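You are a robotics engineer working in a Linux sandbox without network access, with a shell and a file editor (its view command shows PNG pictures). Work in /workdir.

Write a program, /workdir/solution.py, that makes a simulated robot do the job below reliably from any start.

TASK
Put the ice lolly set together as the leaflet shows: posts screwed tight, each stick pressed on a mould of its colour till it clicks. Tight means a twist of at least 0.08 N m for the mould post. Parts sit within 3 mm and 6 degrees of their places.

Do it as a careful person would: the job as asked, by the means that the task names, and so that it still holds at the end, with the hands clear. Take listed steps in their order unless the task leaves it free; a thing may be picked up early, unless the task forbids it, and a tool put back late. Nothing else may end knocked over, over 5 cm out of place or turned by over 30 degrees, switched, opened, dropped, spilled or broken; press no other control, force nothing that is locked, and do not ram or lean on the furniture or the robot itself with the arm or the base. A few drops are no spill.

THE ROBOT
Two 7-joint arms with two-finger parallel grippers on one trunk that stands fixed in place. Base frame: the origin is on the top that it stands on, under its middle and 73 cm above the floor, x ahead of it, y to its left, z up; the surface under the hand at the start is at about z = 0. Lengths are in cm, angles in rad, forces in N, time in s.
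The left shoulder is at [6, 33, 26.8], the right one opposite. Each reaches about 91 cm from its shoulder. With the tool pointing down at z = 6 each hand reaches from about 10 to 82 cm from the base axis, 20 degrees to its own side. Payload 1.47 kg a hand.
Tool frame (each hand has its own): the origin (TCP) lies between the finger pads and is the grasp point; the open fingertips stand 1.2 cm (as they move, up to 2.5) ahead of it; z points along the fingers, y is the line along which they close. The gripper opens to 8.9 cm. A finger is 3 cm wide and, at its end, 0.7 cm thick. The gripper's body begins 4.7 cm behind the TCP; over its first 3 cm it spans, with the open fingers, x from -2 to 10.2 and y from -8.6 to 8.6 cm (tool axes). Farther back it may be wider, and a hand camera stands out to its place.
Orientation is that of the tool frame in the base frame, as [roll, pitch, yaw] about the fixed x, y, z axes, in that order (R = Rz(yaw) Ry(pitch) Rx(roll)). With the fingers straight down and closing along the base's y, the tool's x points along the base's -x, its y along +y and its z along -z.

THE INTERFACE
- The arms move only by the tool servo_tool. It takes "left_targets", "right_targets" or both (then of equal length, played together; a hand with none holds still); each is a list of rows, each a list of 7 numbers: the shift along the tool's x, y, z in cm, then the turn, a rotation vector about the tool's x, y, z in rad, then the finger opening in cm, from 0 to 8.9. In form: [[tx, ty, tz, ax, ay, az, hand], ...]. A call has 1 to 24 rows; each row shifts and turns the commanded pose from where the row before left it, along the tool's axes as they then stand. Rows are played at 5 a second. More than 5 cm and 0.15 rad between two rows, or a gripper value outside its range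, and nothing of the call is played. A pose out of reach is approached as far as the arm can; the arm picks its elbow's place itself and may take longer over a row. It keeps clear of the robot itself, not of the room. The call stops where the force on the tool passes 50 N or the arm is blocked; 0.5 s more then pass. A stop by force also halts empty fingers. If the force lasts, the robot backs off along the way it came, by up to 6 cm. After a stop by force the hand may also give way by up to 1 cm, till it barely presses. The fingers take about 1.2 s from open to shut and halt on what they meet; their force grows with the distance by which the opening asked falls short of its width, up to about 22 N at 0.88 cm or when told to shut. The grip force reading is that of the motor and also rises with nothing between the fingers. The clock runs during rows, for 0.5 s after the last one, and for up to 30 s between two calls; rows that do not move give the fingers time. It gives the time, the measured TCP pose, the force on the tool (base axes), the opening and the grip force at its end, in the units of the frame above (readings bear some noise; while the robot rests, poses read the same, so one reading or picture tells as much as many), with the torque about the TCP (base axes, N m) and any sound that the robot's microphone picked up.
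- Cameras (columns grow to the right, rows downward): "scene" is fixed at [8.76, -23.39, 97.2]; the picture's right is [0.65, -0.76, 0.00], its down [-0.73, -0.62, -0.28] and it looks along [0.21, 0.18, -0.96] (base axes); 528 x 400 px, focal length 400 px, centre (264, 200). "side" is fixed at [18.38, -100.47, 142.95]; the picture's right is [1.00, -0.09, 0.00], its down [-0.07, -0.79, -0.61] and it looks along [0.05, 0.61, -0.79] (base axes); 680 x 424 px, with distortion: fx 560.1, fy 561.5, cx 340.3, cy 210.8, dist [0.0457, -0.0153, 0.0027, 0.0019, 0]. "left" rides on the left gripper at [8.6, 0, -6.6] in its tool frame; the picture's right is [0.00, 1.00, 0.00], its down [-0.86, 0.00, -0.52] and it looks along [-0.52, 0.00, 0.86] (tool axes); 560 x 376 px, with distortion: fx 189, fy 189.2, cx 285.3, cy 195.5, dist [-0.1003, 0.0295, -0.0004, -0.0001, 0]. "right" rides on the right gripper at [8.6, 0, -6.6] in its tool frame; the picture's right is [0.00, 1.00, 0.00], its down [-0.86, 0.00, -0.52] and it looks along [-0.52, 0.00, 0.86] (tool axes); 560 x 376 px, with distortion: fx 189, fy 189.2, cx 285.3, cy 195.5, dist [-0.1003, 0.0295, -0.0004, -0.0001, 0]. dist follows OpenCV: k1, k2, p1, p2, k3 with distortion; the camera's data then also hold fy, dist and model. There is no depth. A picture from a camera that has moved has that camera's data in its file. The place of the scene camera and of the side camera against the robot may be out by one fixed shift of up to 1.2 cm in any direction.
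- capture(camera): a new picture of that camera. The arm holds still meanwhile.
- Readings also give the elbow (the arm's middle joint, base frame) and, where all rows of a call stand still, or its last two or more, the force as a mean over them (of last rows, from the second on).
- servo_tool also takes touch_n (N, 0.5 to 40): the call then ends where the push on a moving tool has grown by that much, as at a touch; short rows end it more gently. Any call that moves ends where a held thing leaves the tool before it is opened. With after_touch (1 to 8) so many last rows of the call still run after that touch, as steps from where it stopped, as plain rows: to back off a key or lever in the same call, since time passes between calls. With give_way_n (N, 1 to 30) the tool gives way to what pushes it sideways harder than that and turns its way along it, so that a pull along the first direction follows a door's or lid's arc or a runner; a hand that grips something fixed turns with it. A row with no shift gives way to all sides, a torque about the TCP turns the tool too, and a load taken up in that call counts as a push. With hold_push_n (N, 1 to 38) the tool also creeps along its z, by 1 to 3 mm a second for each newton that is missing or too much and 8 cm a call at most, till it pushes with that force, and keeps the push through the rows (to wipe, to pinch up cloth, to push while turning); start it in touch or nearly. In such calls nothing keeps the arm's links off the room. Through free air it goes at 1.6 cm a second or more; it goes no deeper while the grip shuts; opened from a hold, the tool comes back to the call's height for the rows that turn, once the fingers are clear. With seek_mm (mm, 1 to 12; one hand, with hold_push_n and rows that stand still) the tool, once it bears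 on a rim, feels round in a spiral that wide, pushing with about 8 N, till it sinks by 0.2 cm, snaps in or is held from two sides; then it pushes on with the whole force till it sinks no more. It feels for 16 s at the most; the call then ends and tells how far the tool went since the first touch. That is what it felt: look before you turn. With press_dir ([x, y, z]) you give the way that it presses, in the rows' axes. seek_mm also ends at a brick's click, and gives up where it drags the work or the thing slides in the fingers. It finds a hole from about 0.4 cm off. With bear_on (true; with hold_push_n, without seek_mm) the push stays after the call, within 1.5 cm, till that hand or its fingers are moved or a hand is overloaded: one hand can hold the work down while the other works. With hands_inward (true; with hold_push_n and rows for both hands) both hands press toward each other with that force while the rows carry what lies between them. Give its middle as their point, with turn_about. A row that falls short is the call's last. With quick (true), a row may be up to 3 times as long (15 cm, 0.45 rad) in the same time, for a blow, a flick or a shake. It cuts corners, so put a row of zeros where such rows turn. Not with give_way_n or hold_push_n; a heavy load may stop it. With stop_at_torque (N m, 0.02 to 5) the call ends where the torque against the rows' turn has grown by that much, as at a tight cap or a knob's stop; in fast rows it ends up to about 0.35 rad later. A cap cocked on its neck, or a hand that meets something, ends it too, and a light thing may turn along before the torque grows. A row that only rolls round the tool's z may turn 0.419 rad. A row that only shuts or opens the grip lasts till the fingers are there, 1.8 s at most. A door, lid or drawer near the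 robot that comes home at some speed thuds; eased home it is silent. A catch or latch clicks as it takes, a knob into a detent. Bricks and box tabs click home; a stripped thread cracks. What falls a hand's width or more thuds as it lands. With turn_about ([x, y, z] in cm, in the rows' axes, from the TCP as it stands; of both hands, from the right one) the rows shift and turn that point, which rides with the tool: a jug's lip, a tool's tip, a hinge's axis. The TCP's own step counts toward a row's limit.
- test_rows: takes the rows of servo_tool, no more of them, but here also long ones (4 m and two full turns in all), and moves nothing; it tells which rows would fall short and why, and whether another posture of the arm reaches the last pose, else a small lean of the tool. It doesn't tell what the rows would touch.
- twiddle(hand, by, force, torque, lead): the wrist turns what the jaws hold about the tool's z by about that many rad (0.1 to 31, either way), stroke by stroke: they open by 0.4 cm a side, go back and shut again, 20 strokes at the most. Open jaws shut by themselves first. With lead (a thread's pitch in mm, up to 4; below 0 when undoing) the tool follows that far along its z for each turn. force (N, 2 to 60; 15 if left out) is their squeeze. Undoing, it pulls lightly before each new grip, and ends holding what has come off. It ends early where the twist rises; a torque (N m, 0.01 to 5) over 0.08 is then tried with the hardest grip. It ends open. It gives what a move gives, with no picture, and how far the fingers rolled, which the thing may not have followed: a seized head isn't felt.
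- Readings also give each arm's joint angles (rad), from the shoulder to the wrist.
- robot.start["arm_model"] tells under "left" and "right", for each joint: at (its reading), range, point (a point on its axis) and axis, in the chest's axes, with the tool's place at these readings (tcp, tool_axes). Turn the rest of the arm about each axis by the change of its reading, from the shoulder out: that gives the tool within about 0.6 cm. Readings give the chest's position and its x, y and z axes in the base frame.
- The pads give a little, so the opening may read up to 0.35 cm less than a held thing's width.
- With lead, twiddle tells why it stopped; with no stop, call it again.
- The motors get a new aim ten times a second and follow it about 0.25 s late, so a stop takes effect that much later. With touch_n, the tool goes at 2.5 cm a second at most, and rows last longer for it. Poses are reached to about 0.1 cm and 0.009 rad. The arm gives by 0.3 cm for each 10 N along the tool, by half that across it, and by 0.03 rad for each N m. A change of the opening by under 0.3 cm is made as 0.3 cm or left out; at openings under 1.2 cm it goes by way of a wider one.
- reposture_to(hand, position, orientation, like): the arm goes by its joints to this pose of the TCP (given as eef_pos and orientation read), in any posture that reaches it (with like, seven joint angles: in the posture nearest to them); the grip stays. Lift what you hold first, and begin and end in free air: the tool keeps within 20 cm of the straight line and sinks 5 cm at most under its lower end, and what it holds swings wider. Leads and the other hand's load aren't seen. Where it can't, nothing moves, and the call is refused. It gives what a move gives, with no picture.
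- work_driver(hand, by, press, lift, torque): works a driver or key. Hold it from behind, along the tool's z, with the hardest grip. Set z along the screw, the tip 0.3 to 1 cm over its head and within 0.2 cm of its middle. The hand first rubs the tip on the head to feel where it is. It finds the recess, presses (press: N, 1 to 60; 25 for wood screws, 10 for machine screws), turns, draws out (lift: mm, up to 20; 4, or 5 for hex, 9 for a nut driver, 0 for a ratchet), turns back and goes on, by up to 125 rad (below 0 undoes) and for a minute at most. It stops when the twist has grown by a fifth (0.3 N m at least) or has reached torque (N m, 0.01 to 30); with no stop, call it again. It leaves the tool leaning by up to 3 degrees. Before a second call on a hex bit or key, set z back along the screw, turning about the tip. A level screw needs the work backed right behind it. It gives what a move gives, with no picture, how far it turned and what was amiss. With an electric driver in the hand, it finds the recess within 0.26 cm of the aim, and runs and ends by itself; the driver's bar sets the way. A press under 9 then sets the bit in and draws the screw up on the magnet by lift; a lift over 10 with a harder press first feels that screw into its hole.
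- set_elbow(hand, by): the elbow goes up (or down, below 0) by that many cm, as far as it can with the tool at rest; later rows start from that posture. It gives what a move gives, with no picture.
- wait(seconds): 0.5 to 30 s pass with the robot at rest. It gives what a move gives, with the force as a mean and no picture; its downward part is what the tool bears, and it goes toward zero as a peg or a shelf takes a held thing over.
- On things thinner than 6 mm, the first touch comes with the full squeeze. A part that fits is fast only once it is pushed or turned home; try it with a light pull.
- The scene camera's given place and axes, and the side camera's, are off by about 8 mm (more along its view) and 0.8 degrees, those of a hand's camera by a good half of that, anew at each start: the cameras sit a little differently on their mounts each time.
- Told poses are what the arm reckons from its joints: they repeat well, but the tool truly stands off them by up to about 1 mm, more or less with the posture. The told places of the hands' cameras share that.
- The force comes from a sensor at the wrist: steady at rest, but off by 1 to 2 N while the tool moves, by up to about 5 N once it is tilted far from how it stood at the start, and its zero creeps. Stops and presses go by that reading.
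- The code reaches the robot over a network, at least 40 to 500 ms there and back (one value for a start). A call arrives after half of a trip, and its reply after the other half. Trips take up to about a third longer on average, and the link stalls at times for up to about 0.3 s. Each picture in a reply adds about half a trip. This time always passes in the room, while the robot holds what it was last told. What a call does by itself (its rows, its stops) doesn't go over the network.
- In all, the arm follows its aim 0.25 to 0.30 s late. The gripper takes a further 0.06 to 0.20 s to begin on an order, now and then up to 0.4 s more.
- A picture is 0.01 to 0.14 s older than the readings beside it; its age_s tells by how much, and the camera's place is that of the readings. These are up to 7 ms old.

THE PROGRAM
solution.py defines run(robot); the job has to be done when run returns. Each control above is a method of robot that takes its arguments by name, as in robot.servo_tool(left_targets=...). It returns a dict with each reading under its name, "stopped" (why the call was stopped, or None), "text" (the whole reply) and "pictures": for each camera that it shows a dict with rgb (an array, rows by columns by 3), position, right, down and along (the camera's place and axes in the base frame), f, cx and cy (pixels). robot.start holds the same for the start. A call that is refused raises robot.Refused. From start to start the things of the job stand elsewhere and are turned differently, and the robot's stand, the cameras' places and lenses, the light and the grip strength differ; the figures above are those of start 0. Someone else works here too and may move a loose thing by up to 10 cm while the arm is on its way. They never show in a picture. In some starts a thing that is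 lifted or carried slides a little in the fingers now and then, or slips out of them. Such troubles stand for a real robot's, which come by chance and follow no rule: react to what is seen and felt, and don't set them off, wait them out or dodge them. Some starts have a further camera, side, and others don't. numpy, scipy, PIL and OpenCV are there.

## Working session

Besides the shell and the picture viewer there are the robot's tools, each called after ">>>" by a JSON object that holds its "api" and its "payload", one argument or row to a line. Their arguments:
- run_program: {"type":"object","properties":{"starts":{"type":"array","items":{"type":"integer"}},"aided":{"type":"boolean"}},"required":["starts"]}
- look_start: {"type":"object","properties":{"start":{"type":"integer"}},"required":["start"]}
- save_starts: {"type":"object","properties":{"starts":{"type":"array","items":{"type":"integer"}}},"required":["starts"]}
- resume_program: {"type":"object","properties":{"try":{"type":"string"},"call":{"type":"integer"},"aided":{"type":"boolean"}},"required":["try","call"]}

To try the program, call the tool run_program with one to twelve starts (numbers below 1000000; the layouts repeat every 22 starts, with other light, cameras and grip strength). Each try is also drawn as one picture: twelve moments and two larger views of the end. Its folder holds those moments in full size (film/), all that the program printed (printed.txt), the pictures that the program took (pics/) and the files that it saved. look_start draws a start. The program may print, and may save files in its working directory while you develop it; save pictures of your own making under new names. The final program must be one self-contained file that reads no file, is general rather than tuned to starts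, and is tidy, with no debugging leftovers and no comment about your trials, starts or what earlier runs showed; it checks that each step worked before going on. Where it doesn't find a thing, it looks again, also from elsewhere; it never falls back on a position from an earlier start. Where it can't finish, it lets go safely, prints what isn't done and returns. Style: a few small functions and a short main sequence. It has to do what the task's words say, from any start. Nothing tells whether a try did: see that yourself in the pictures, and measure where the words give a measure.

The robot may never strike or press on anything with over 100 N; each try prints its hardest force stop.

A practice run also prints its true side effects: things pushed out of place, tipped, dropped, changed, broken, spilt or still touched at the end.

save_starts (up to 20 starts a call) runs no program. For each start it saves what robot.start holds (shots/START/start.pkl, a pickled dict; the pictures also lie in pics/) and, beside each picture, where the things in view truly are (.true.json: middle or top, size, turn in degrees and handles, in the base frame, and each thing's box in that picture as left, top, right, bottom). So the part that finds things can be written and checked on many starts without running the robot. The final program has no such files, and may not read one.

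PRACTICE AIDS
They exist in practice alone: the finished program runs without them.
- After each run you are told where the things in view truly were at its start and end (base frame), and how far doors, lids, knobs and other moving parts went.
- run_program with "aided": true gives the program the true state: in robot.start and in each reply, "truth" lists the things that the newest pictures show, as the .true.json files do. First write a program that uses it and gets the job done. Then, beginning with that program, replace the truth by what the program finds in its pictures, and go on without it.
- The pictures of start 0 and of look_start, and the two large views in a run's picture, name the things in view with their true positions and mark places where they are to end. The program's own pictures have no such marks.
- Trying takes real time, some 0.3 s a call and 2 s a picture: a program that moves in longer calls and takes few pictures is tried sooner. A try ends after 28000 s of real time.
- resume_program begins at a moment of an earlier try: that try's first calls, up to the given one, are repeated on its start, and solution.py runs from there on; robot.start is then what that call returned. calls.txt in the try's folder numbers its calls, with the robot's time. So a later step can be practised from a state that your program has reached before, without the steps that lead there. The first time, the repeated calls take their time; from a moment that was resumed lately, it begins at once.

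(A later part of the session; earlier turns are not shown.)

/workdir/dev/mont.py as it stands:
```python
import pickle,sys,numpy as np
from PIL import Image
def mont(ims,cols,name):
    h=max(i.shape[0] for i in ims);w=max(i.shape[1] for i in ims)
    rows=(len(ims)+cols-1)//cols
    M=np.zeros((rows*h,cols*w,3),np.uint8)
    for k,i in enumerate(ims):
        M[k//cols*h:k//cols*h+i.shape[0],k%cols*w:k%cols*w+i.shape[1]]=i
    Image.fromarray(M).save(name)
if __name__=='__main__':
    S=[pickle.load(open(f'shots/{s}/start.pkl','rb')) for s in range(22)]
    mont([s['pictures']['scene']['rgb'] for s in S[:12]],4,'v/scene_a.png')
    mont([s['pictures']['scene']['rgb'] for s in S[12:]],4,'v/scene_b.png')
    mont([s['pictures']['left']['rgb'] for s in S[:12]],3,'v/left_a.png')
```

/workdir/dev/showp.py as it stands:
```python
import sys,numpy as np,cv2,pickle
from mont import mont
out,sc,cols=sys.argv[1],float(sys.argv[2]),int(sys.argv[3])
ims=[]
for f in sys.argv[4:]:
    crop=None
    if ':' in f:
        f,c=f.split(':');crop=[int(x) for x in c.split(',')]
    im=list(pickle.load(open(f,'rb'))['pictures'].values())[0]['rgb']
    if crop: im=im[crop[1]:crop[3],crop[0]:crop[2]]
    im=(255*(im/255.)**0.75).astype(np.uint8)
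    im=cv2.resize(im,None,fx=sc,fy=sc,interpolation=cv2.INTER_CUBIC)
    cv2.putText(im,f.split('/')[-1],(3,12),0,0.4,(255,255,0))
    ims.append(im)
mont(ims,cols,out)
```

View /workdir/v/a.png

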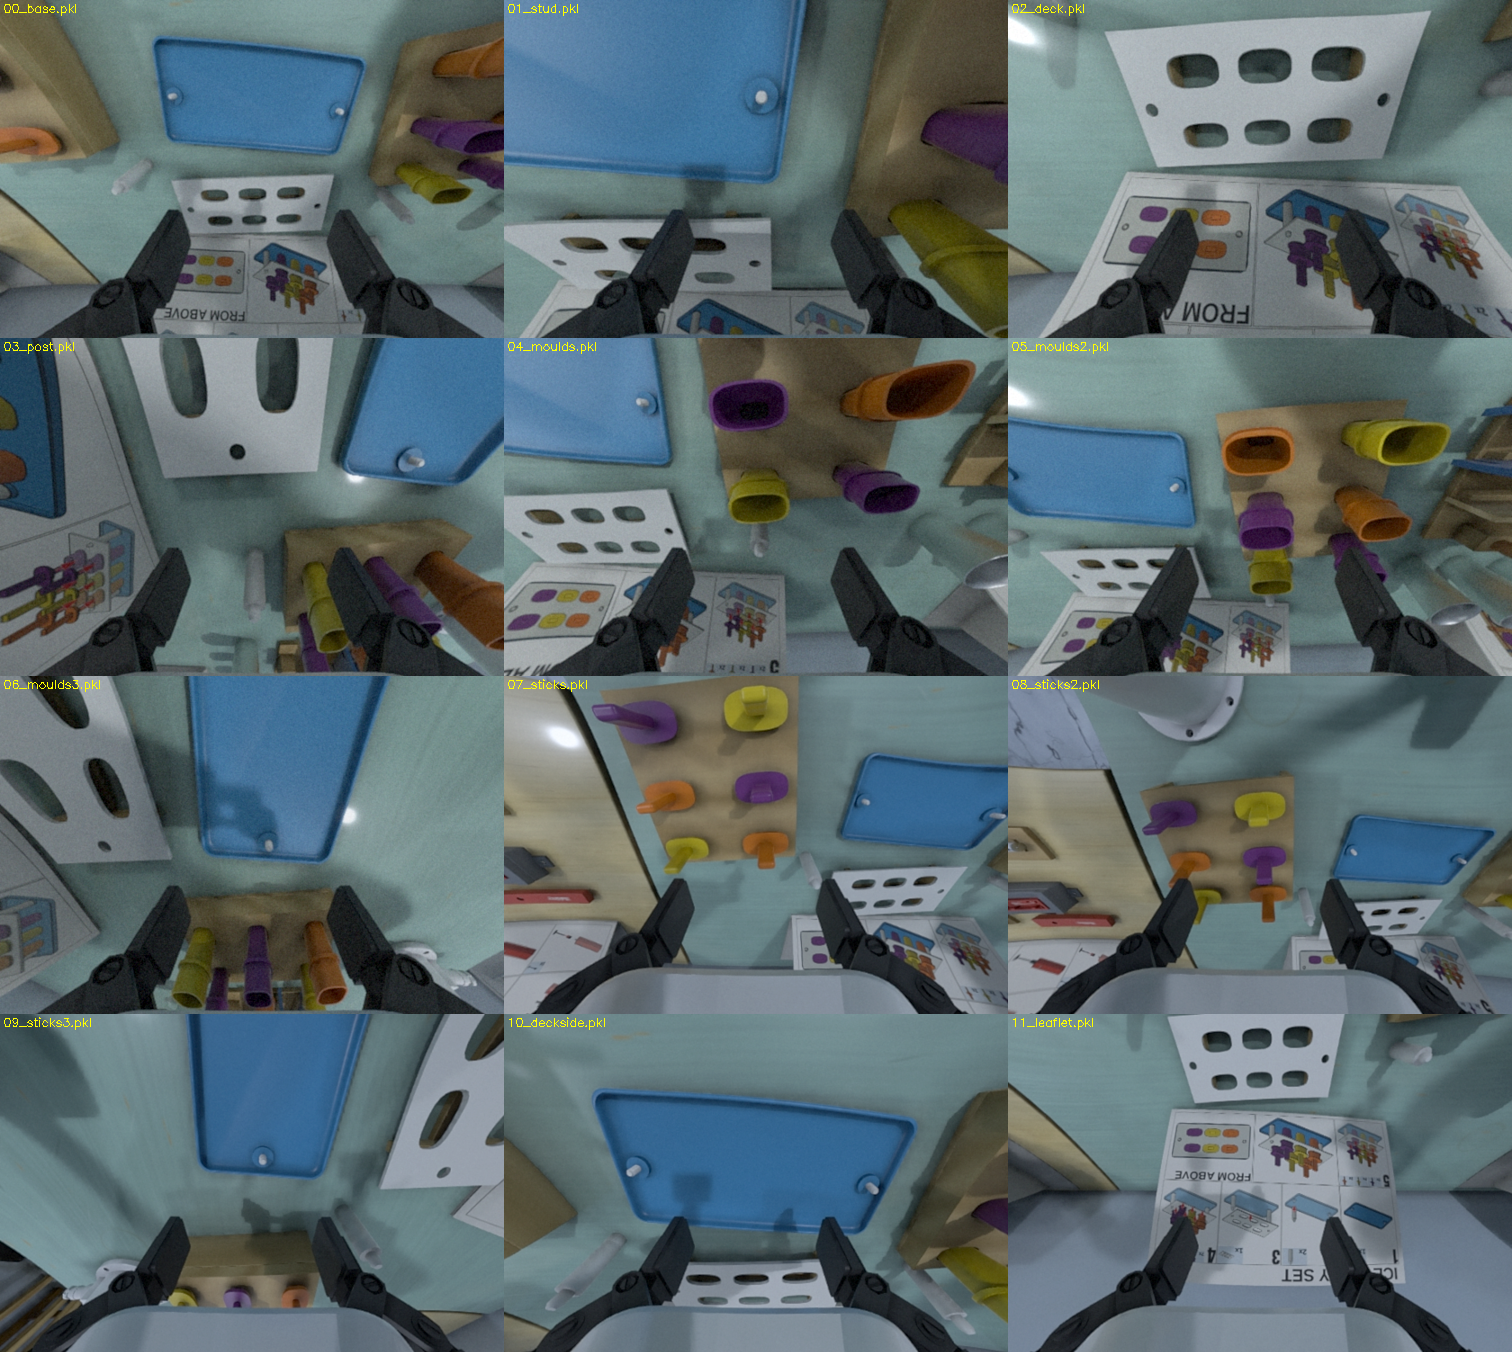

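View /workdir/v/b.png

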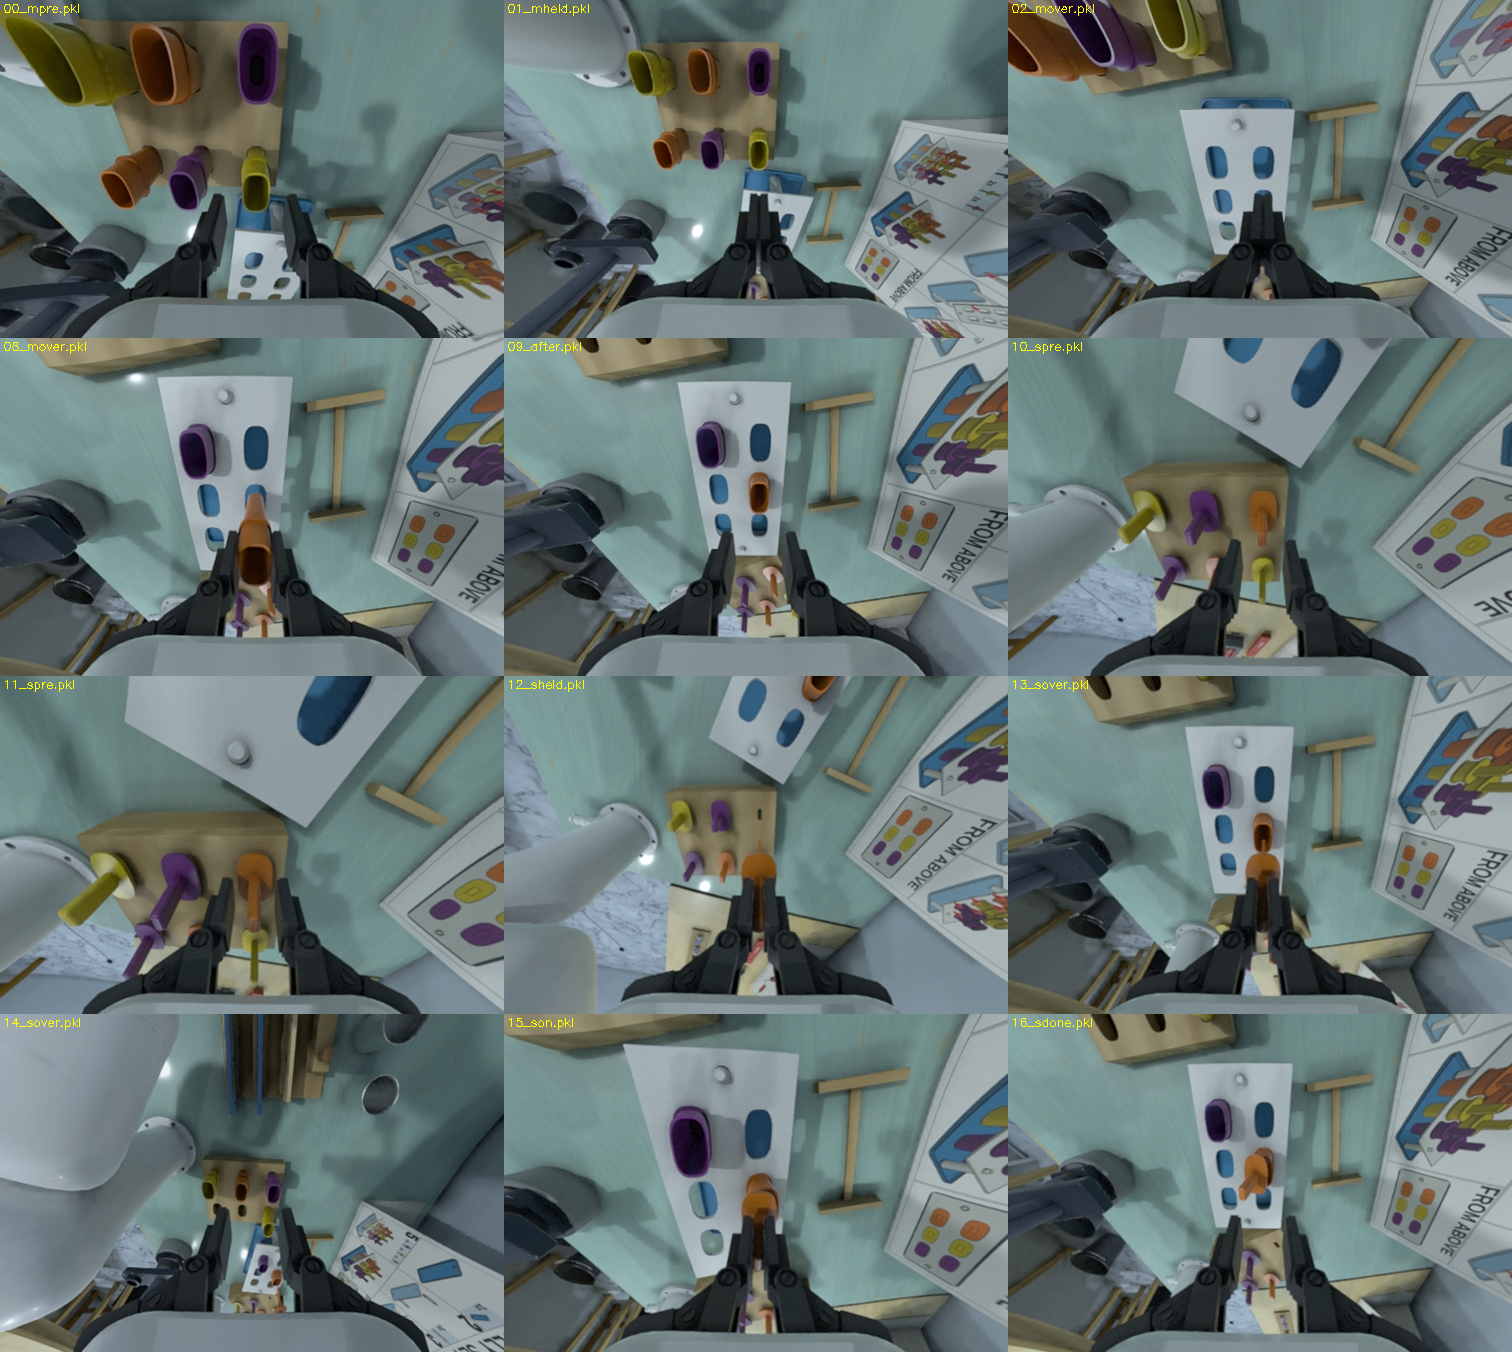

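```bash
cd /workdir; for r in 010 011 012 013; do echo == $r; cut -c1-260 runs/${r}_start1/printed.txt | head -70; done; cat dev/e7.py
```

```text
== 010
[31.01 -1.12 18.01] [0.6 0.  0.9] ([31.1, -1.1, 13.4], -101.0, 1) ([31.0, -1.1, 5.6], -101.0, 0) []
[31.01 -1.04 16.07] [0.4 0.2 2.2] ([31.1, -1.0, 11.4], -101.0, 1) ([30.6, -1.0, 5.2], -101.0, 15) []
[30.99 -1.12 15.19] [1.1 0.2 2. ] ([31.1, -1.1, 10.6], -101.0, 1) ([30.6, -1.0, 5.2], -101.0, 16) []
[30.99 -1.14 14.91] [ 0.7 -0.1  2. ] ([31.1, -1.1, 10.3], -101.0, 1) ([30.6, -1.0, 5.2], -101.0, 16) []
[30.98 -1.14 14.76] [0.8 0.2 2.4] ([31.1, -1.1, 10.1], -101.0, 1) ([30.6, -1.0, 5.2], -101.0, 16) []
[30.98 -1.09 14.58] [1.  0.1 2.3] ([31.1, -1.1, 10.0], -101.0, 1) ([30.6, -1.0, 5.2], -101.0, 16) []
[30.99 -1.1  14.52] [0.5 0.  2.2] ([31.1, -1.1, 9.9], -101.0, 1) ([30.6, -1.0, 5.2], -101.0, 16) []
[31.01 -1.1  14.4 ] [ 0.5 -0.1  2.3] ([31.1, -1.1, 9.8], -101.0, 1) ([30.6, -1.0, 5.2], -101.0, 16) []
[30.97 -1.1  14.33] [0.4 0.  1.9] ([31.1, -1.1, 9.7], -101.0, 1) ([30.6, -1.0, 5.2], -101.0, 16) []
[30.98 -1.1  14.28] [ 0.3 -0.4  2.6] ([31.1, -1.1, 9.7], -101.0, 1) ([30.6, -1.0, 5.2], -101.0, 16) []
[31.01 -1.08 14.25] [ 0.3 -1.1  5.2] ([31.1, -1.1, 9.6], -101.0, 1) ([30.6, -1.0, 5.2], -101.0, 16) []
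[31.01 -1.08 14.24] [ 0.7 -0.2  7.1] ([31.1, -1.1, 9.6], -101.0, 1) ([30.6, -1.0, 5.2], -101.0, 16) []
right move [30.99 -1.12 13.9 ] -> [31.02 -1.07 14.22] ang err [-0.001  0.001  0.001] w 0.81 f [ 0.6 -1.2 11.7] t 259.9 None
[31.02 -1.07 14.22] [ 0.6 -1.2 11.7] ([31.1, -1.0, 9.6], -101.0, 1) ([30.6, -1.0, 5.2], -101.0, 17) []
== 011
[30.99 -1.1  19.97] [ 0.5 -0.1  0.4] [ 0.01  0.07 -0.01] ([31.1, -1.1, 15.4], -101.0, 1) ([31.0, -1.1, 5.6], -101.0, 0) ([28.5, -0.6, 7.2], -101.0, 0)
[30.99 -1.09 19.35] [ 0.5 -0.1  0.7] [ 0.01  0.07 -0.01] ([31.0, -1.1, 14.7], -101.0, 1) ([31.0, -1.1, 5.6], -101.0, 0) ([28.5, -0.6, 7.2], -101.0, 0)
[30.99 -1.09 19.02] [0.4 0.1 0.5] [-0.01  0.06 -0.01] ([31.1, -1.1, 14.4], -101.0, 1) ([31.0, -1.1, 5.6], -101.0, 0) ([28.5, -0.6, 7.2], -101.0, 0)
[30.98 -1.1  18.45] [0.5 0.2 0.4] [-0.03  0.08 -0.01] ([31.0, -1.1, 13.8], -101.0, 1) ([31.0, -1.1, 5.6], -101.0, 0) ([28.5, -0.6, 7.2], -101.0, 0)
[31.01 -1.1  17.99] [0.7 0.1 0.9] [-0.01  0.1  -0.01] ([31.1, -1.1, 13.4], -101.0, 1) ([31.0, -1.1, 5.6], -101.0, 0) ([28.5, -0.6, 7.2], -101.0, 0)
[30.99 -1.04 17.76] [ 0.8 -0.1  0.4] [0.02 0.11 0.  ] ([31.1, -1.1, 13.2], -101.0, 1) ([31.0, -1.1, 5.6], -101.0, 0) ([28.5, -0.6, 7.2], -101.0, 0)
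[30.96 -1.05 17.51] [0.8 0.1 0.6] [-0.01  0.11  0.  ] ([31.0, -1.0, 12.9], -101.0, 1) ([31.0, -1.1, 5.6], -101.0, 0) ([28.5, -0.6, 7.2], -101.0, 0)
[30.99 -1.13 17.29] [0.9 0.1 0.7] [ 0.02  0.14 -0.01] ([31.1, -1.1, 12.7], -101.0, 1) ([31.0, -1.2, 5.6], -101.0, 1) ([28.5, -0.6, 7.2], -101.0, 1)
[31.   -1.15 17.02] [ 0.8 -0.1  1.6] [ 0.02  0.07 -0.01] ([31.1, -1.1, 12.4], -101.0, 1) ([30.9, -1.1, 5.4], -101.0, 6) ([28.5, -0.6, 7.3], -101.0, 6)
[31.   -1.12 16.78] [ 0.4 -0.2  2.1] [ 0.04  0.1  -0.01] ([31.1, -1.1, 12.2], -101.0, 1) ([30.7, -1.1, 5.3], -101.0, 12) ([28.5, -0.6, 7.4], -101.0, 12)
[31.01 -1.1  16.52] [ 0.4 -0.3  1.7] [ 0.01  0.14 -0.02] ([31.1, -1.1, 11.9], -101.0, 1) ([30.6, -1.1, 5.2], -101.0, 14) ([28.5, -0.6, 7.4], -101.0, 14)
[31.03 -1.1  16.28] [0.3 0.3 2.3] [-0.02  0.12 -0.01] ([31.1, -1.1, 11.7], -101.0, 1) ([30.6, -1.1, 5.2], -101.0, 15) ([28.5, -0.6, 7.5], -101.0, 15)
[30.98 -1.12 15.99] [ 0.8 -0.1  2.2] [0.04 0.05 0.  ] ([31.1, -1.1, 11.4], -101.0, 1) ([30.6, -1.1, 5.2], -101.0, 16) ([28.5, -0.6, 7.5], -101.0, 16)
== 012
   >> right [28.43, -0.56, 8.46] [-3.14, 0.002, 1.379] w 2.81 ff 28.4 f [1.2, -1.4, 4.4] m [-0.02, 0.18, -0.03] | t: 174.6
   >> right [28.52, -0.44, 8.45] [-3.141, 0.002, 1.379] w 2.81 ff 28.0 f [-0.5, -3.9, 11.8] m [-0.11, 0.16, -0.01] | t: 175.7
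   >> right [28.55, -0.37, 8.47] [3.14, 0.002, 1.378] w 2.81 ff 27.9 f [0.4, -1.4, 11.1] m [-0.2, 0.08, 0.0] | t: 176.5
   >> right [28.59, -0.27, 8.46] [3.14, 0.002, 1.378] w 2.81 ff 27.9 f [-1.8, -6.1, 20.9] m [-0.09, 0.14, -0.02] | t: 177.4
   >> right [28.62, -0.24, 8.46] [-3.142, 0.002, 1.378] w 2.81 ff 28.1 f [-3.1, -6.2, 24.0] m [-0.1, 0.15, -0.03] | t: 178.2
   >> right [28.67, -0.16, 8.44] [3.14, 0.0, 1.378] w 2.81 ff 28.3 f [-3.2, -8.6, 30.5] m [-0.13, 0.21, -0.01] | t: 179.1
   >> right [28.72, -0.09, 8.44] [3.142, -0.002, 1.379] w 2.81 ff 28.1 f [-4.6, -8.4, 33.8] m [-0.14, 0.2, -0.02] | t: 179.9
   >> right [28.74, -0.03, 8.35] [3.14, -0.005, 1.379] w 2.81 ff 28.1 f [-4.5, -8.4, 35.8] m [-0.11, 0.21, -0.05] | t: 180.8
   >> right [28.74, -0.01, 8.24] [3.14, -0.005, 1.38] w 2.81 ff 28.3 f [-4.7, -7.2, 35.8] m [-0.08, 0.15, -0.03] | t: 181.7
   >> right [28.77, 0.02, 8.16] [3.14, -0.007, 1.381] w 2.81 ff 28.0 f [-4.2, -7.1, 35.8] m [-0.08, 0.18, -0.03] | t: 182.5
   >> right [28.77, 0.07, 7.98] [3.138, -0.009, 1.379] w 2.81 ff 27.8 f [-3.1, -5.7, 36.8] m [-0.01, 0.15, -0.03] | t: 183.3
   >> right [28.79, 0.08, 7.9] [3.138, -0.01, 1.379] w 2.81 ff 28.0 f [-2.7, -5.5, 36.6] m [-0.05, 0.14, -0.04] | t: 184.2
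   T [('base', [28.8, 0.0, 0.9], -101.0, 0), ('deck', [28.8, 0.0, 7.2], -101.0, 0)]
   >> right [28.5, -0.41, 7.92] [3.141, -0.01, 1.379] w 2.81 ff 27.8 f [0.8, 0.6, 5.1] m [0.02, 0.03, 0.03] | t: 185.2
   >> right [28.41, -0.59, 7.98] [-3.14, -0.004, 1.379] w 2.81 ff 27.8 f [0.8, 0.1, 0.7] m [0.18, 0.03, -0.03] | t: 186.1
   >> right [28.4, -0.6, 8.16] [-3.14, 0.0, 1.379] w 2.81 ff 27.9 f [0.7, 0.1, 0.1] m [-0.02, 0.1, -0.01] | t: 186.9
   >> right [28.39, -0.61, 8.36] [-3.14, 0.0, 1.379] w 2.81 ff 28.2 f [0.4, 0.3, 0.1] m [-0.04, 0.05, -0.01] | t: 187.8
   T [('base', [28.5, -0.7, 1.0], -101.0, 0), ('deck', [28.4, -0.7, 7.6], -101.0, 1)]
   >> right [28.42, -0.54, 7.97] [-3.14, -0.006, 1.379] w 2.77 ff 28.0 f [-0.1, -0.1, 1.2] m [0.11, -0.06, -0.02] | t: 189.4 / stopped in row 4 (right hand): the force on the tool changed by as much as was asked; the commanded pose now lies on the row's line, 
   >> right [32.99, -1.49, 9.06] [-3.14, -0.003, 1.379] w 0.0 ff 21.6 f [0.9, 0.1, 1.1] m [-0.07, 0.14, -0.01] | t: 198.1 / stopped in row 16 (right hand): the force on the tool changed by as much as was asked; the commanded pose now lies on the row's line, as
   T [('base', [28.5, -0.6, 1.0], -101.0, 0), ('deck', [28.5, -0.6, 7.4], -101.0, 13)]
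== 013
   >> right [34.99, -24.94, 27.97] [-3.14, 0.0, 1.573] w 8.88 ff 0.0 f [0.3, 0.3, 0.3] m [-0.05, 0.03, 0.0] | t: 7.0
   q [0.565, -0.632, -0.23, 2.436, -0.138, 1.328, -1.161] [-4.51, -41.1, 53.5]
   >> right [30.31, -18.57, 9.78] [3.138, -0.002, 1.902] w 0.81 ff 28.1 f [0.2, -0.1, 0.1] m [0.01, 0.03, 0.0] | t: 12.1
[0.913, 0.288, 0.288, 1.653, -0.086, 1.218, -0.3]
([27.9, 17.9, 14.1], -93.0, 0) {'name': 'lolly mould', 'centre': [27.8, 17.8, 4.8], 'size': [4.8, 2.7, 8.4], 'yaw': -93.0, 'tilt': 0, 'foot_top_z': [0.6, 9.0]}
17 [27.75 17.8  16.91] [0.2 0.  0.4] ([27.8, 17.8, 13.0], -93.0, 0) ([27.8, 17.8, 4.8], -93.0, 0) ['t: 20.5'] None
16 [27.76 17.8  15.9 ] [ 0.3 -0.4 -0.2] ([27.8, 17.9, 12.0], -93.0, 0) ([27.8, 17.8, 4.8], -93.0, 0) ['t: 22.1'] None
15.5 [27.79 17.86 15.63] [0.3 0.3 2.1] ([27.8, 17.9, 11.7], -93.0, 0) ([27.8, 17.8, 4.8], -93.0, 0) ['t: 23.3'] None
15 [27.76 17.8  14.99] [0.3 0.  1.9] ([27.8, 17.9, 11.1], -93.0, 0) ([27.8, 17.9, 4.8], -93.0, 0) ['t: 24.5'] None
right move [27.74 17.76 14.5 ] -> [27.74 17.87 14.8 ] ang err [ 0.002 -0.002  0.001] w 0.81 f [-0.2  0.3  5.6] t 25.8 None
14.5 [27.74 17.87 14.8 ] [-0.2  0.3  5.6] ([27.8, 17.9, 10.9], -93.0, 0) ([27.8, 17.9, 4.8], -93.0, 1) ['t: 25.8'] None
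right move [27.74 17.76 14.  ] -> [27.79 17.9  14.29] ang err [-0.002 -0.     0.   ] w 0.81 f [0.  0.4 5.4] t 27.0 None
14 [27.79 17.9  14.29] [0.  0.4 5.4] ([27.9, 17.9, 10.4], -93.0, 0) ([27.9, 17.9, 4.8], -93.0, 1) ['t: 27.0'] None
right move [27.74 17.76 13.5 ] -> [27.82 17.93 13.79] ang err [0. 0. 0.] w 0.81 f [0.1 0.  4.9] t 28.2 None
13.5 [27.82 17.93 13.79] [0.1 0.  4.9] ([27.9, 18.0, 9.9], -93.0, 0) ([27.9, 17.9, 4.8], -93.0, 0) ['t: 28.2'] None
right move [27.74 17.76 13.2 ] -> [27.77 17.94 13.47] ang err [-0.    -0.    -0.002] w 0.81 f [0.5 0.5 5.4] t 29.4 None
13.2 [27.77 17.94 13.47] [0.5 0.5 5.4] ([27.8, 18.0, 9.6], -93.0, 0) ([27.8, 17.9, 4.8], -93.0, 0) ['t: 29.4'] None
right move [27.74 17.76 13.  ] -> [27.83 17.95 13.28] ang err [0. 0. 0.] w 0.81 f [0.2 0.1 4.8] t 30.4 None
13 [27.83 17.95 13.28] [0.2 0.1 4.8] ([27.9, 18.0, 9.4], -93.0, 0) ([27.9, 17.9, 4.8], -93.0, 1) ['t: 30.4'] None
right move [27.74 17.76 12.8 ] -> [27.78 17.99 13.12] ang err [ 0.    -0.002  0.   ] w 0.81 f [0.4 0.  5.1] t 31.4 None
12.8 [27.78 17.99 13.12] [0.4 0.  5.1] ([27.9, 18.0, 9.3], -93.0, 0) ([27.9, 17.9, 4.8], -93.0, 1) ['t: 31.4'] None
right move [27.74 17.76 12.6 ] -> [27.8  17.91 12.96] ang err [ 0.002 -0.    -0.   ] w 0.81 f [0.7 0.8 5.3] t 32.5 None
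12.6 [27.8  17.91 12.96] [0.7 0.8 5.3] ([27.8, 18.0, 9.1], -93.0, 0) ([27.8, 17.9, 4.8], -93.0, 0) ['t: 32.5'] None
right move [27.74 17.76 12.4 ] -> [27.77 17.92 12.69] ang err [0. 0. 0.] w 0.81 f [0.2 0.4 5.5] t 33.5 None
12.4 [27.77 17.92 12.69] [0.2 0.4 5.5] ([27.8, 18.0, 8.8], -93.0, 0) ([27.8, 17.9, 4.8], -93.0, 0) ['t: 33.5'] None
right move [27.74 17.76 12.2 ] -> [27.81 17.94 12.49] ang err [-0.002  0.002 -0.   ] w 0.81 f [ 0.4 -0.1  4.7] t 34.5 None
12.2 [27.81 17.94 12.49] [ 0.4 -0.1  4.7] ([27.9, 18.0, 8.6], -93.0, 0) ([27.9, 17.9, 4.8], -93.0, 0) ['t: 34.5'] None
right move [27.74 17.76 12.  ] -> [27.78 17.91 12.33] ang err [0. 0. 0.] w 0.81 f [ 0.3 -0.3  6.2] t 35.5 None
12 [27.78 17.91 12.33] [ 0.3 -0.3  6.2] ([27.9, 18.0, 8.5], -93.0, 0) ([27.9, 17.9, 4.8], -93.0, 0) ['t: 35.5', 'heard: snap'] None
right move [27.74 17.76 11.8 ] -> [27.78 17.93 12.32] ang err [0.002 0.    0.   ] w 0.81 f [ 0.2 -1.5 10. ] t 36.5 None
11.8 [27.78 17.93 12.32] [ 0.2 -1.5 10. ] ([27.9, 18.0, 8.5], -93.0, 0) ([27.9, 17.9, 4.8], -93.0, 0) ['t: 36.5'] None
right move [27.74 17.76 11.6 ] -> [27.79 17.94 12.31] ang err [ 0.    -0.004 -0.   ] w 0.81 f [-0.5 -1.5 12.8] t 37.5 None
11.6 [27.79 17.94 12.31] [-0.5 -1.5 12.8] ([27.9, 18.0, 8.5], -93.0, 0) ([27.9, 18.0, 4.8], -93.0, 0) ['t: 37.5'] None
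right move [27.74 17.76 11.4 ] -> [27.85 18.04 12.33] ang err [0.    0.002 0.   ] w 0.81 f [-0.9 -2.4 16. ] t 38.5 None
11.4 [27.85 18.04 12.33] [-0.9 -2.4 16. ] ([27.9, 18.1, 8.5], -93.0, 0) ([27.9, 18.0, 4.8], -93.0, 0) ['t: 38.5'] None
right move [27.74 17.76 11.2 ] -> [27.88 18.09 12.32] ang err [-0.    -0.002 -0.   ] w 0.81 f [-1.1 -2.8 18.4] t 39.5 None
11.2 [27.88 18.09 12.32] [-1.1 -2.8 18.4] ([27.9, 18.1, 8.5], -93.0, 0) ([27.9, 18.0, 4.8], -93.0, 0) ['t: 39.5'] None
dict_keys(['stopped', 'text', 't', 'left_eef_pos', 'left_orientation', 'left_wrist_force', 'left_moment', 'left_grip_width', 'left_finger_force', 'left_joint angles', 'left_elbow', 'right_eef_pos', 'right_orientation', 'right_wrist_force', 'right_moment', 'rig
[0.4 0.5 0.2] ([27.8, 17.8, 12.1], -93.0, 0) ([27.8, 17.7, 8.4], -93.0, 0)
def near(T,name,p):
    t=min(things(T,name),key=lambda t:np.hypot(*(np.array(t['centre'][:2])-p[:2])))
    return (t['centre'],t['yaw'],t['tilt'])
def run(robot):
    R=Arm(robot,'right');R.grip=0;s=R.p.copy()
    for z in [20,19.4,19,18.5,18,17.75,17.5,17.25,17,16.75,16.5,16.25,16]:
        R.move([s[0],s[1],z],step=0.2)
        T=snap(robot,'right','d',R)
        print(R.p,R.f,R.m,near(T,'lolly stick',s),near(T,'lolly mould',s),near(T,'mould deck',s))
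```

```bash
cd /workdir; python3 dev/showp.py v/a.png 0.9 3 runs/011_start1/0[0246]*.pkl runs/011_start1/08*.pkl runs/011_start1/1[02]*.pkl; cat runs/007_start1/solution.py | sed -n '55,140p'; cut -c1-250 runs/007_start1/printed.txt | tail -32
```

```text
def do_post(robot,A,post,sign):
    A.move([post[0],post[1],20],down(),grip=4)
    A.move([post[0],post[1],6.5],down())
    A.setgrip(0)
    g=A.p.copy()
    A.move([g[0],g[1],18])
    b=truth(robot,'mould base')[0]
    u,v=ax(b['yaw']);s=np.array(b['centre'])+sign*9.9*u
    A.move([s[0],s[1],18],down())
    A.move([s[0],s[1],g[2]+2.6],down())
    snap(robot,A.side,'over')
    brief(A.rows([[0,0,0.2,0,0,0,0]]*12,touch_n=3),A.side)
    if A.p[2]>g[2]+1.6:
        brief(A.rows([[0,0,0,0,0,0,0]]*4,hold_push_n=8,seek_mm=4),A.side)
    p=A.p.copy()
    r=A.rows(spin(1.2,0,dz=.04));
    for k in range(6):
        r=A.rows([[0,0,0,0,0,0,2.9]]*3+spin(-2.4,2.9)+[[0,0,0,0,0,0,0]]*4+spin(2.4,0,dz=0.076));brief(r,A.side)
    tr(robot,'mould post','mould base')
    for k in range(3):
        r=A.rows([[0,0,0,0,0,0,2.9]]*3+spin(-2.4,2.9)+[[0,0,0,0,0,0,0]]*4)
        z=A.p[2]
        r=A.rows([[0,0,0,0,0,0,0]]*4+spin(2.4,0,0.12),hold_push_n=15,stop_at_torque=0.14);brief(r,A.side)
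        stop=r['stopped']
        r=A.take(robot.wait(seconds=0.6));brief(r,A.side)
        A.rows([[0,0,-0.5,0,0,0,0]]);brief(A.r,A.side)
        tr(robot,'mould post','mould base')
        if stop:break
    A.setgrip(4)
    snap(robot,A.side,'done')
    A.move([A.p[0],A.p[1],20])
def run(robot):
    L=Arm(robot,'left');R=Arm(robot,'right')
    T=robot.start
    posts=sorted(t['centre'][::-1] for t in things(T,'mould post'))
    posts=sorted([p[::-1] for p in posts],key=lambda p:p[1])
    R.move([30,-42,30],down())
    do_post(robot,L,posts[1],-1)
    L.move([30,40,30],down())
    do_post(robot,R,posts[0],1)
    d=things(T,'mould deck')[0];c=d['centre'];yaw=np.radians(d['yaw'])
    R.move([c[0],c[1],20],down(yaw),grip=4.2)
    R.move([c[0],c[1],6.5])
    snap(robot,'right','deckpre')
    R.move([c[0],c[1],3.4],step=0.5,touch_n=5,quiet=False)
    snap(robot,'right','deckpre')
    brief(R.setgrip(0),'right')
    R.move([c[0],c[1],14])
    snap(robot,'right','deckheld')
    tr(robot,'mould deck','mould base')
    b=truth(robot,'mould base')[0];c=b['centre']
    R.move([c[0],c[1],14],down(np.radians(b['yaw'])))
    R.move([c[0],c[1],10.2])
    snap(robot,'right','deckover')
    tr(robot,'mould deck','mould base')
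    brief(R.rows([[0,0,0.2,0,0,0,0]]*14,touch_n=4),'right')
    snap(robot,'right','deckon')
    tr(robot,'mould deck','mould base','mould post')
    R.setgrip(4.2)
    R.move(R.p+[0,0,10])
    snap(robot,'right','deckdone')
    tr(robot,'mould deck','mould base','mould post')
    R.move([30,-42,30],down(-1.57))
   >> left [29.52, 9.09, 7.27] [3.14, 0.002, 1.947] w 1.89 ff 27.6 f [-0.3, 3.8, 15.3] m [0.17, 0.1, 0.02] | t: 63.2
   >> left [29.52, 9.09, 7.27] [3.14, 0.003, 1.942] w 1.89 ff 28.1 f [-0.2, 3.9, 15.4] m [0.16, 0.1, 0.02] | t: 64.4
   >> left [29.38, 9.2, 7.24] [3.14, 0.003, 1.941] w 1.89 ff 27.8 f [0.9, -0.3, 2.3] m [-0.06, 0.01, 0.01] | t: 65.2
   T [('base', [27.5, -0.6, 1.0], -101.0, 0), ('post', [29.3, 9.1, 4.5], 138.0, 0), ('post', [43.7, -19.3, 3.7], 122.0, 0)]
   >> left [29.57, 8.92, 7.09] [-3.138, 0.003, -3.012] w 1.89 ff 28.2 f [0.1, 0.5, 0.4] m [0.0, 0.04, 0.01] | t: 73.7 / stopped in row 14 (left hand): the torque grew by the amount asked; the commanded pose is now the measured one
   >> left [29.57, 8.93, 7.09] [-3.136, 0.003, -3.014] w 1.89 ff 27.5 f [0.1, -0.3, 0.0] m [-0.02, -0.01, 0.01] | t: 74.9
   >> left [29.54, 8.99, 7.56] [-3.141, 0.004, -3.014] w 1.89 ff 27.0 f [0.1, 0.1, -1.7] m [0.11, -0.01, 0.0] | t: 75.8
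   T [('base', [27.7, -0.8, 1.4], -99.0, 0), ('post', [29.3, 9.0, 5.0], 79.0, 0), ('post', [43.7, -19.3, 3.7], 122.0, 0)]
   >> right [26.33, -10.59, 8.24] [3.138, 0.0, -3.136] w 1.89 ff 27.6 f [0.3, -0.2, 0.4] m [-0.03, 0.08, 0.0] | t: 92.9 / stopped in row 6 (right hand): the force on the tool changed by as much as was asked; the commanded pose now lies on the row's l
   >> right [26.35, -10.45, 7.66] [-3.136, 0.0, 3.14] w 1.89 ff 28.1 f [-0.5, -0.7, 1.1] m [0.08, -0.03, -0.01] | t: 95.9 / the right tool went since the first touch: [0.0, 0.1, -0.54] / stopped in row 4 (right hand): it sank and bears again, or is h
   >> right [26.35, -10.5, 7.6] [-3.138, 0.003, 1.934] w 1.89 ff 27.7 f [0.9, -0.7, 1.4] m [-0.05, 0.09, -0.03] | t: 102.7
   >> right [26.4, -10.47, 7.57] [-3.14, 0.002, 1.937] w 1.89 ff 27.9 f [0.8, -0.2, 4.0] m [0.06, 0.1, 0.01] | t: 108.3
   >> right [26.39, -10.49, 7.46] [-3.138, 0.002, 1.939] w 1.89 ff 27.1 f [0.8, 0.1, 0.4] m [0.11, 0.1, 0.0] | t: 114.2
   >> right [26.34, -10.46, 7.38] [-3.14, 0.002, 1.937] w 1.89 ff 28.1 f [0.6, 0.3, 0.3] m [0.04, 0.11, 0.01] | t: 120.1
   >> right [26.3, -10.43, 7.29] [-3.14, 0.002, 1.935] w 1.89 ff 28.0 f [-0.2, 0.4, 0.2] m [0.02, 0.01, -0.01] | t: 126.0
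   >> right [26.32, -10.47, 7.25] [-3.142, 0.003, 1.939] w 1.89 ff 28.2 f [0.4, 0.2, 0.5] m [0.09, 0.13, -0.02] | t: 131.8
   T [('base', [28.6, -0.9, 1.0], -102.0, 0), ('post', [30.7, 8.8, 4.5], 76.0, 0), ('post', [26.4, -10.6, 4.6], -53.0, 0)]
   >> right [26.46, -10.35, 7.2] [-3.138, 0.002, 1.944] w 1.89 ff 28.0 f [-0.9, -2.8, 14.0] m [-0.16, 0.18, 0.02] | t: 142.3
   >> right [26.46, -10.34, 7.2] [-3.138, 0.002, 1.944] w 1.89 ff 28.2 f [-0.9, -3.0, 14.0] m [-0.12, 0.16, 0.01] | t: 143.5
   >> right [26.39, -10.46, 7.2] [-3.14, 0.002, 1.943] w 1.89 ff 28.0 f [1.4, 0.3, 1.1] m [0.01, 0.08, -0.03] | t: 144.3
   T [('base', [28.6, -0.7, 1.0], -103.0, 0), ('post', [30.8, 8.9, 4.5], 76.0, 0), ('post', [26.4, -10.4, 4.5], 169.0, 0)]
   >> right [26.37, -10.29, 7.14] [-3.138, -0.005, -2.718] w 1.89 ff 28.1 f [0.4, -0.5, 1.3] m [0.01, 0.13, -0.07] | t: 152.1 / stopped in row 11 (right hand): the torque grew by the amount asked; the commanded pose is now the measured one
   >> right [26.39, -10.29, 7.14] [-3.138, -0.005, -2.716] w 1.89 ff 27.2 f [0.2, -0.3, 1.1] m [0.0, 0.1, -0.02] | t: 153.3
   >> right [26.37, -10.31, 7.61] [-3.135, -0.007, -2.716] w 1.89 ff 27.5 f [1.1, 0.0, -1.2] m [-0.15, 0.2, 0.0] | t: 154.2
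   T [('base', [28.4, -0.6, 1.4], -101.0, 0), ('post', [30.4, 9.1, 4.9], 77.0, 0), ('post', [26.5, -10.3, 5.0], 125.0, 0)]
right move [43.  -1.   3.4] -> [43.06 -0.97  3.45] ang err [ 0.001 -0.001 -0.001] w 4.29 f [ 0.6 -0.4  0.6] t 164.9 None
   >> right [43.06, -0.99, 3.46] [3.14, 0.0, 1.569] w 2.81 ff 27.5 f [0.7, -0.2, 0.8] m [0.15, 0.09, 0.0] | t: 166.5
   T [('base', [28.4, -0.6, 1.0], -101.0, 0), ('deck', [43.0, -1.1, 12.8], -90.0, 0)]
   T [('base', [28.4, -0.6, 1.0], -101.0, 0), ('deck', [28.4, -0.6, 9.0], -101.0, 0)]
   >> right [28.41, -0.63, 8.47] [-3.14, 0.001, 1.379] w 2.81 ff 28.0 f [0.7, 0.5, 1.2] m [-0.14, 0.09, 0.01] | t: 173.8 / stopped in row 11 (right hand): the force on the tool changed by as much as was asked; the commanded pose now lies on the row's
   T [('base', [28.5, -0.6, 1.0], -101.0, 0), ('deck', [28.5, -0.6, 7.2], -101.0, 0), ('post', [30.4, 9.2, 4.5], 77.0, 0), ('post', [26.6, -10.3, 4.5], 125.0, 0)]
   T [('base', [28.5, -0.6, 1.0], -101.0, 0), ('deck', [28.5, -0.6, 7.2], -101.0, 0), ('post', [30.4, 9.2, 4.5], 77.0, 0), ('post', [26.6, -10.3, 4.5], 125.0, 0)]
```

View /workdir/v/a.png

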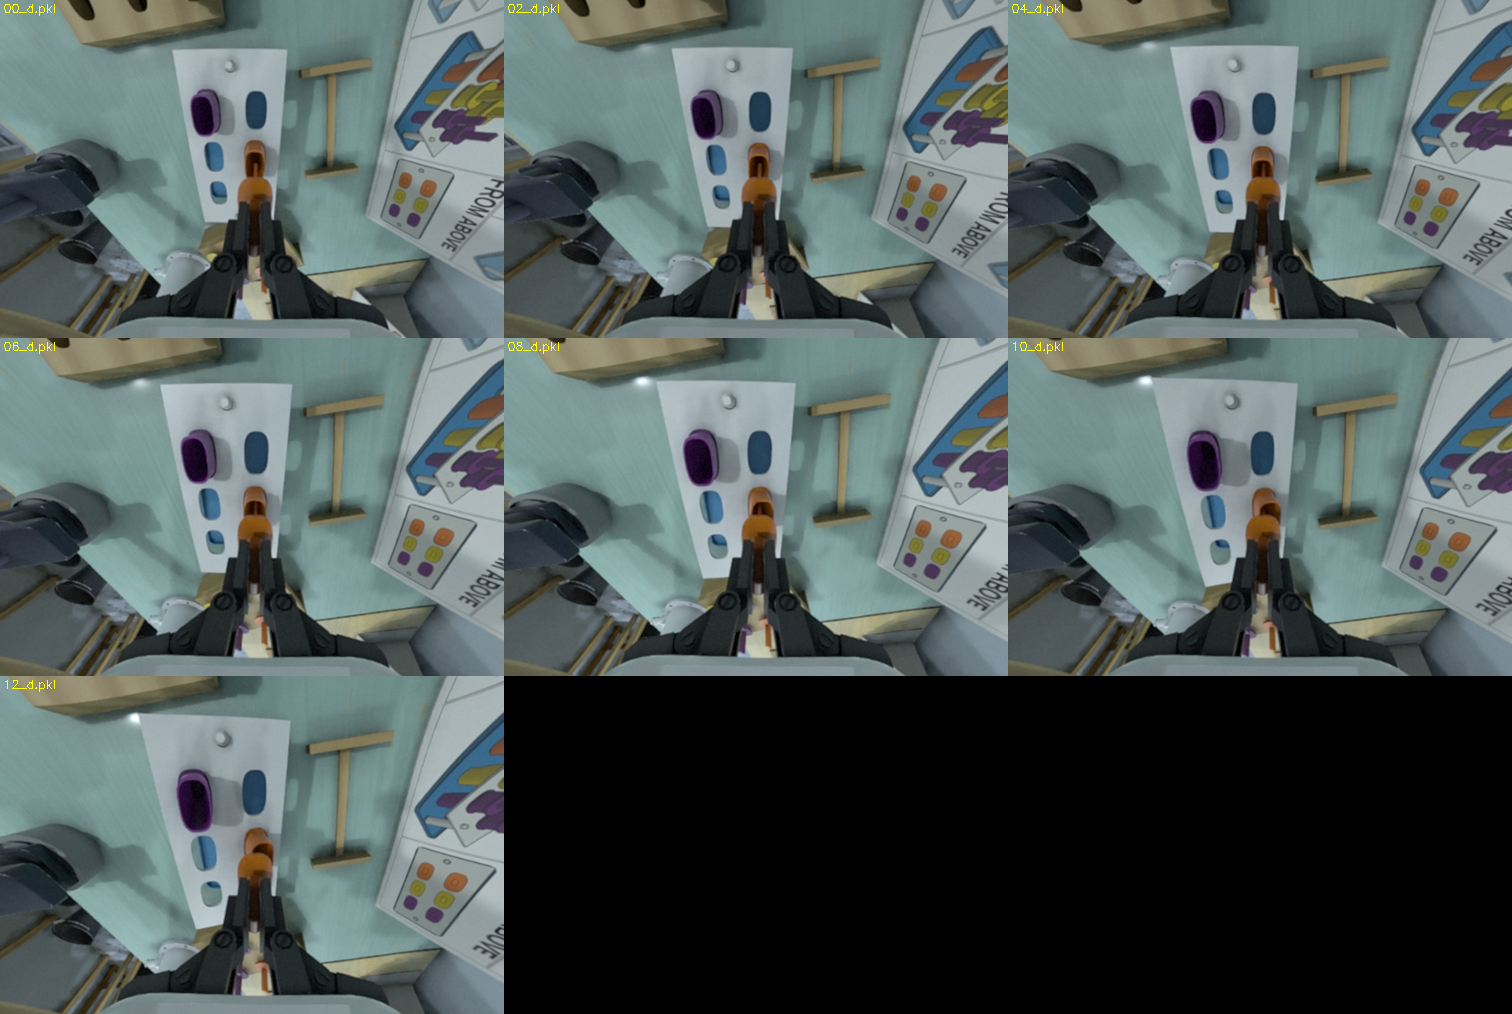

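```bash
cd /workdir; python3 dev/showp.py v/a.png 1.3 2 runs/009_start1/0[0134]*.pkl; ls runs/009_start1/film; python3 -c "
import cv2
a=cv2.imread('start0/pics/000_side.png');cv2.imwrite('v/b.png',cv2.resize(a,None,fx=2,fy=2,interpolation=cv2.INTER_CUBIC))"
```

```text
00_0s.png
01_5s.png
02_5s.png
03_13s.png
04_19s.png
05_29s.png
06_29s.png
07_36s.png
08_41s.png
09_47s.png
10_47s.png
11_47s.png
```

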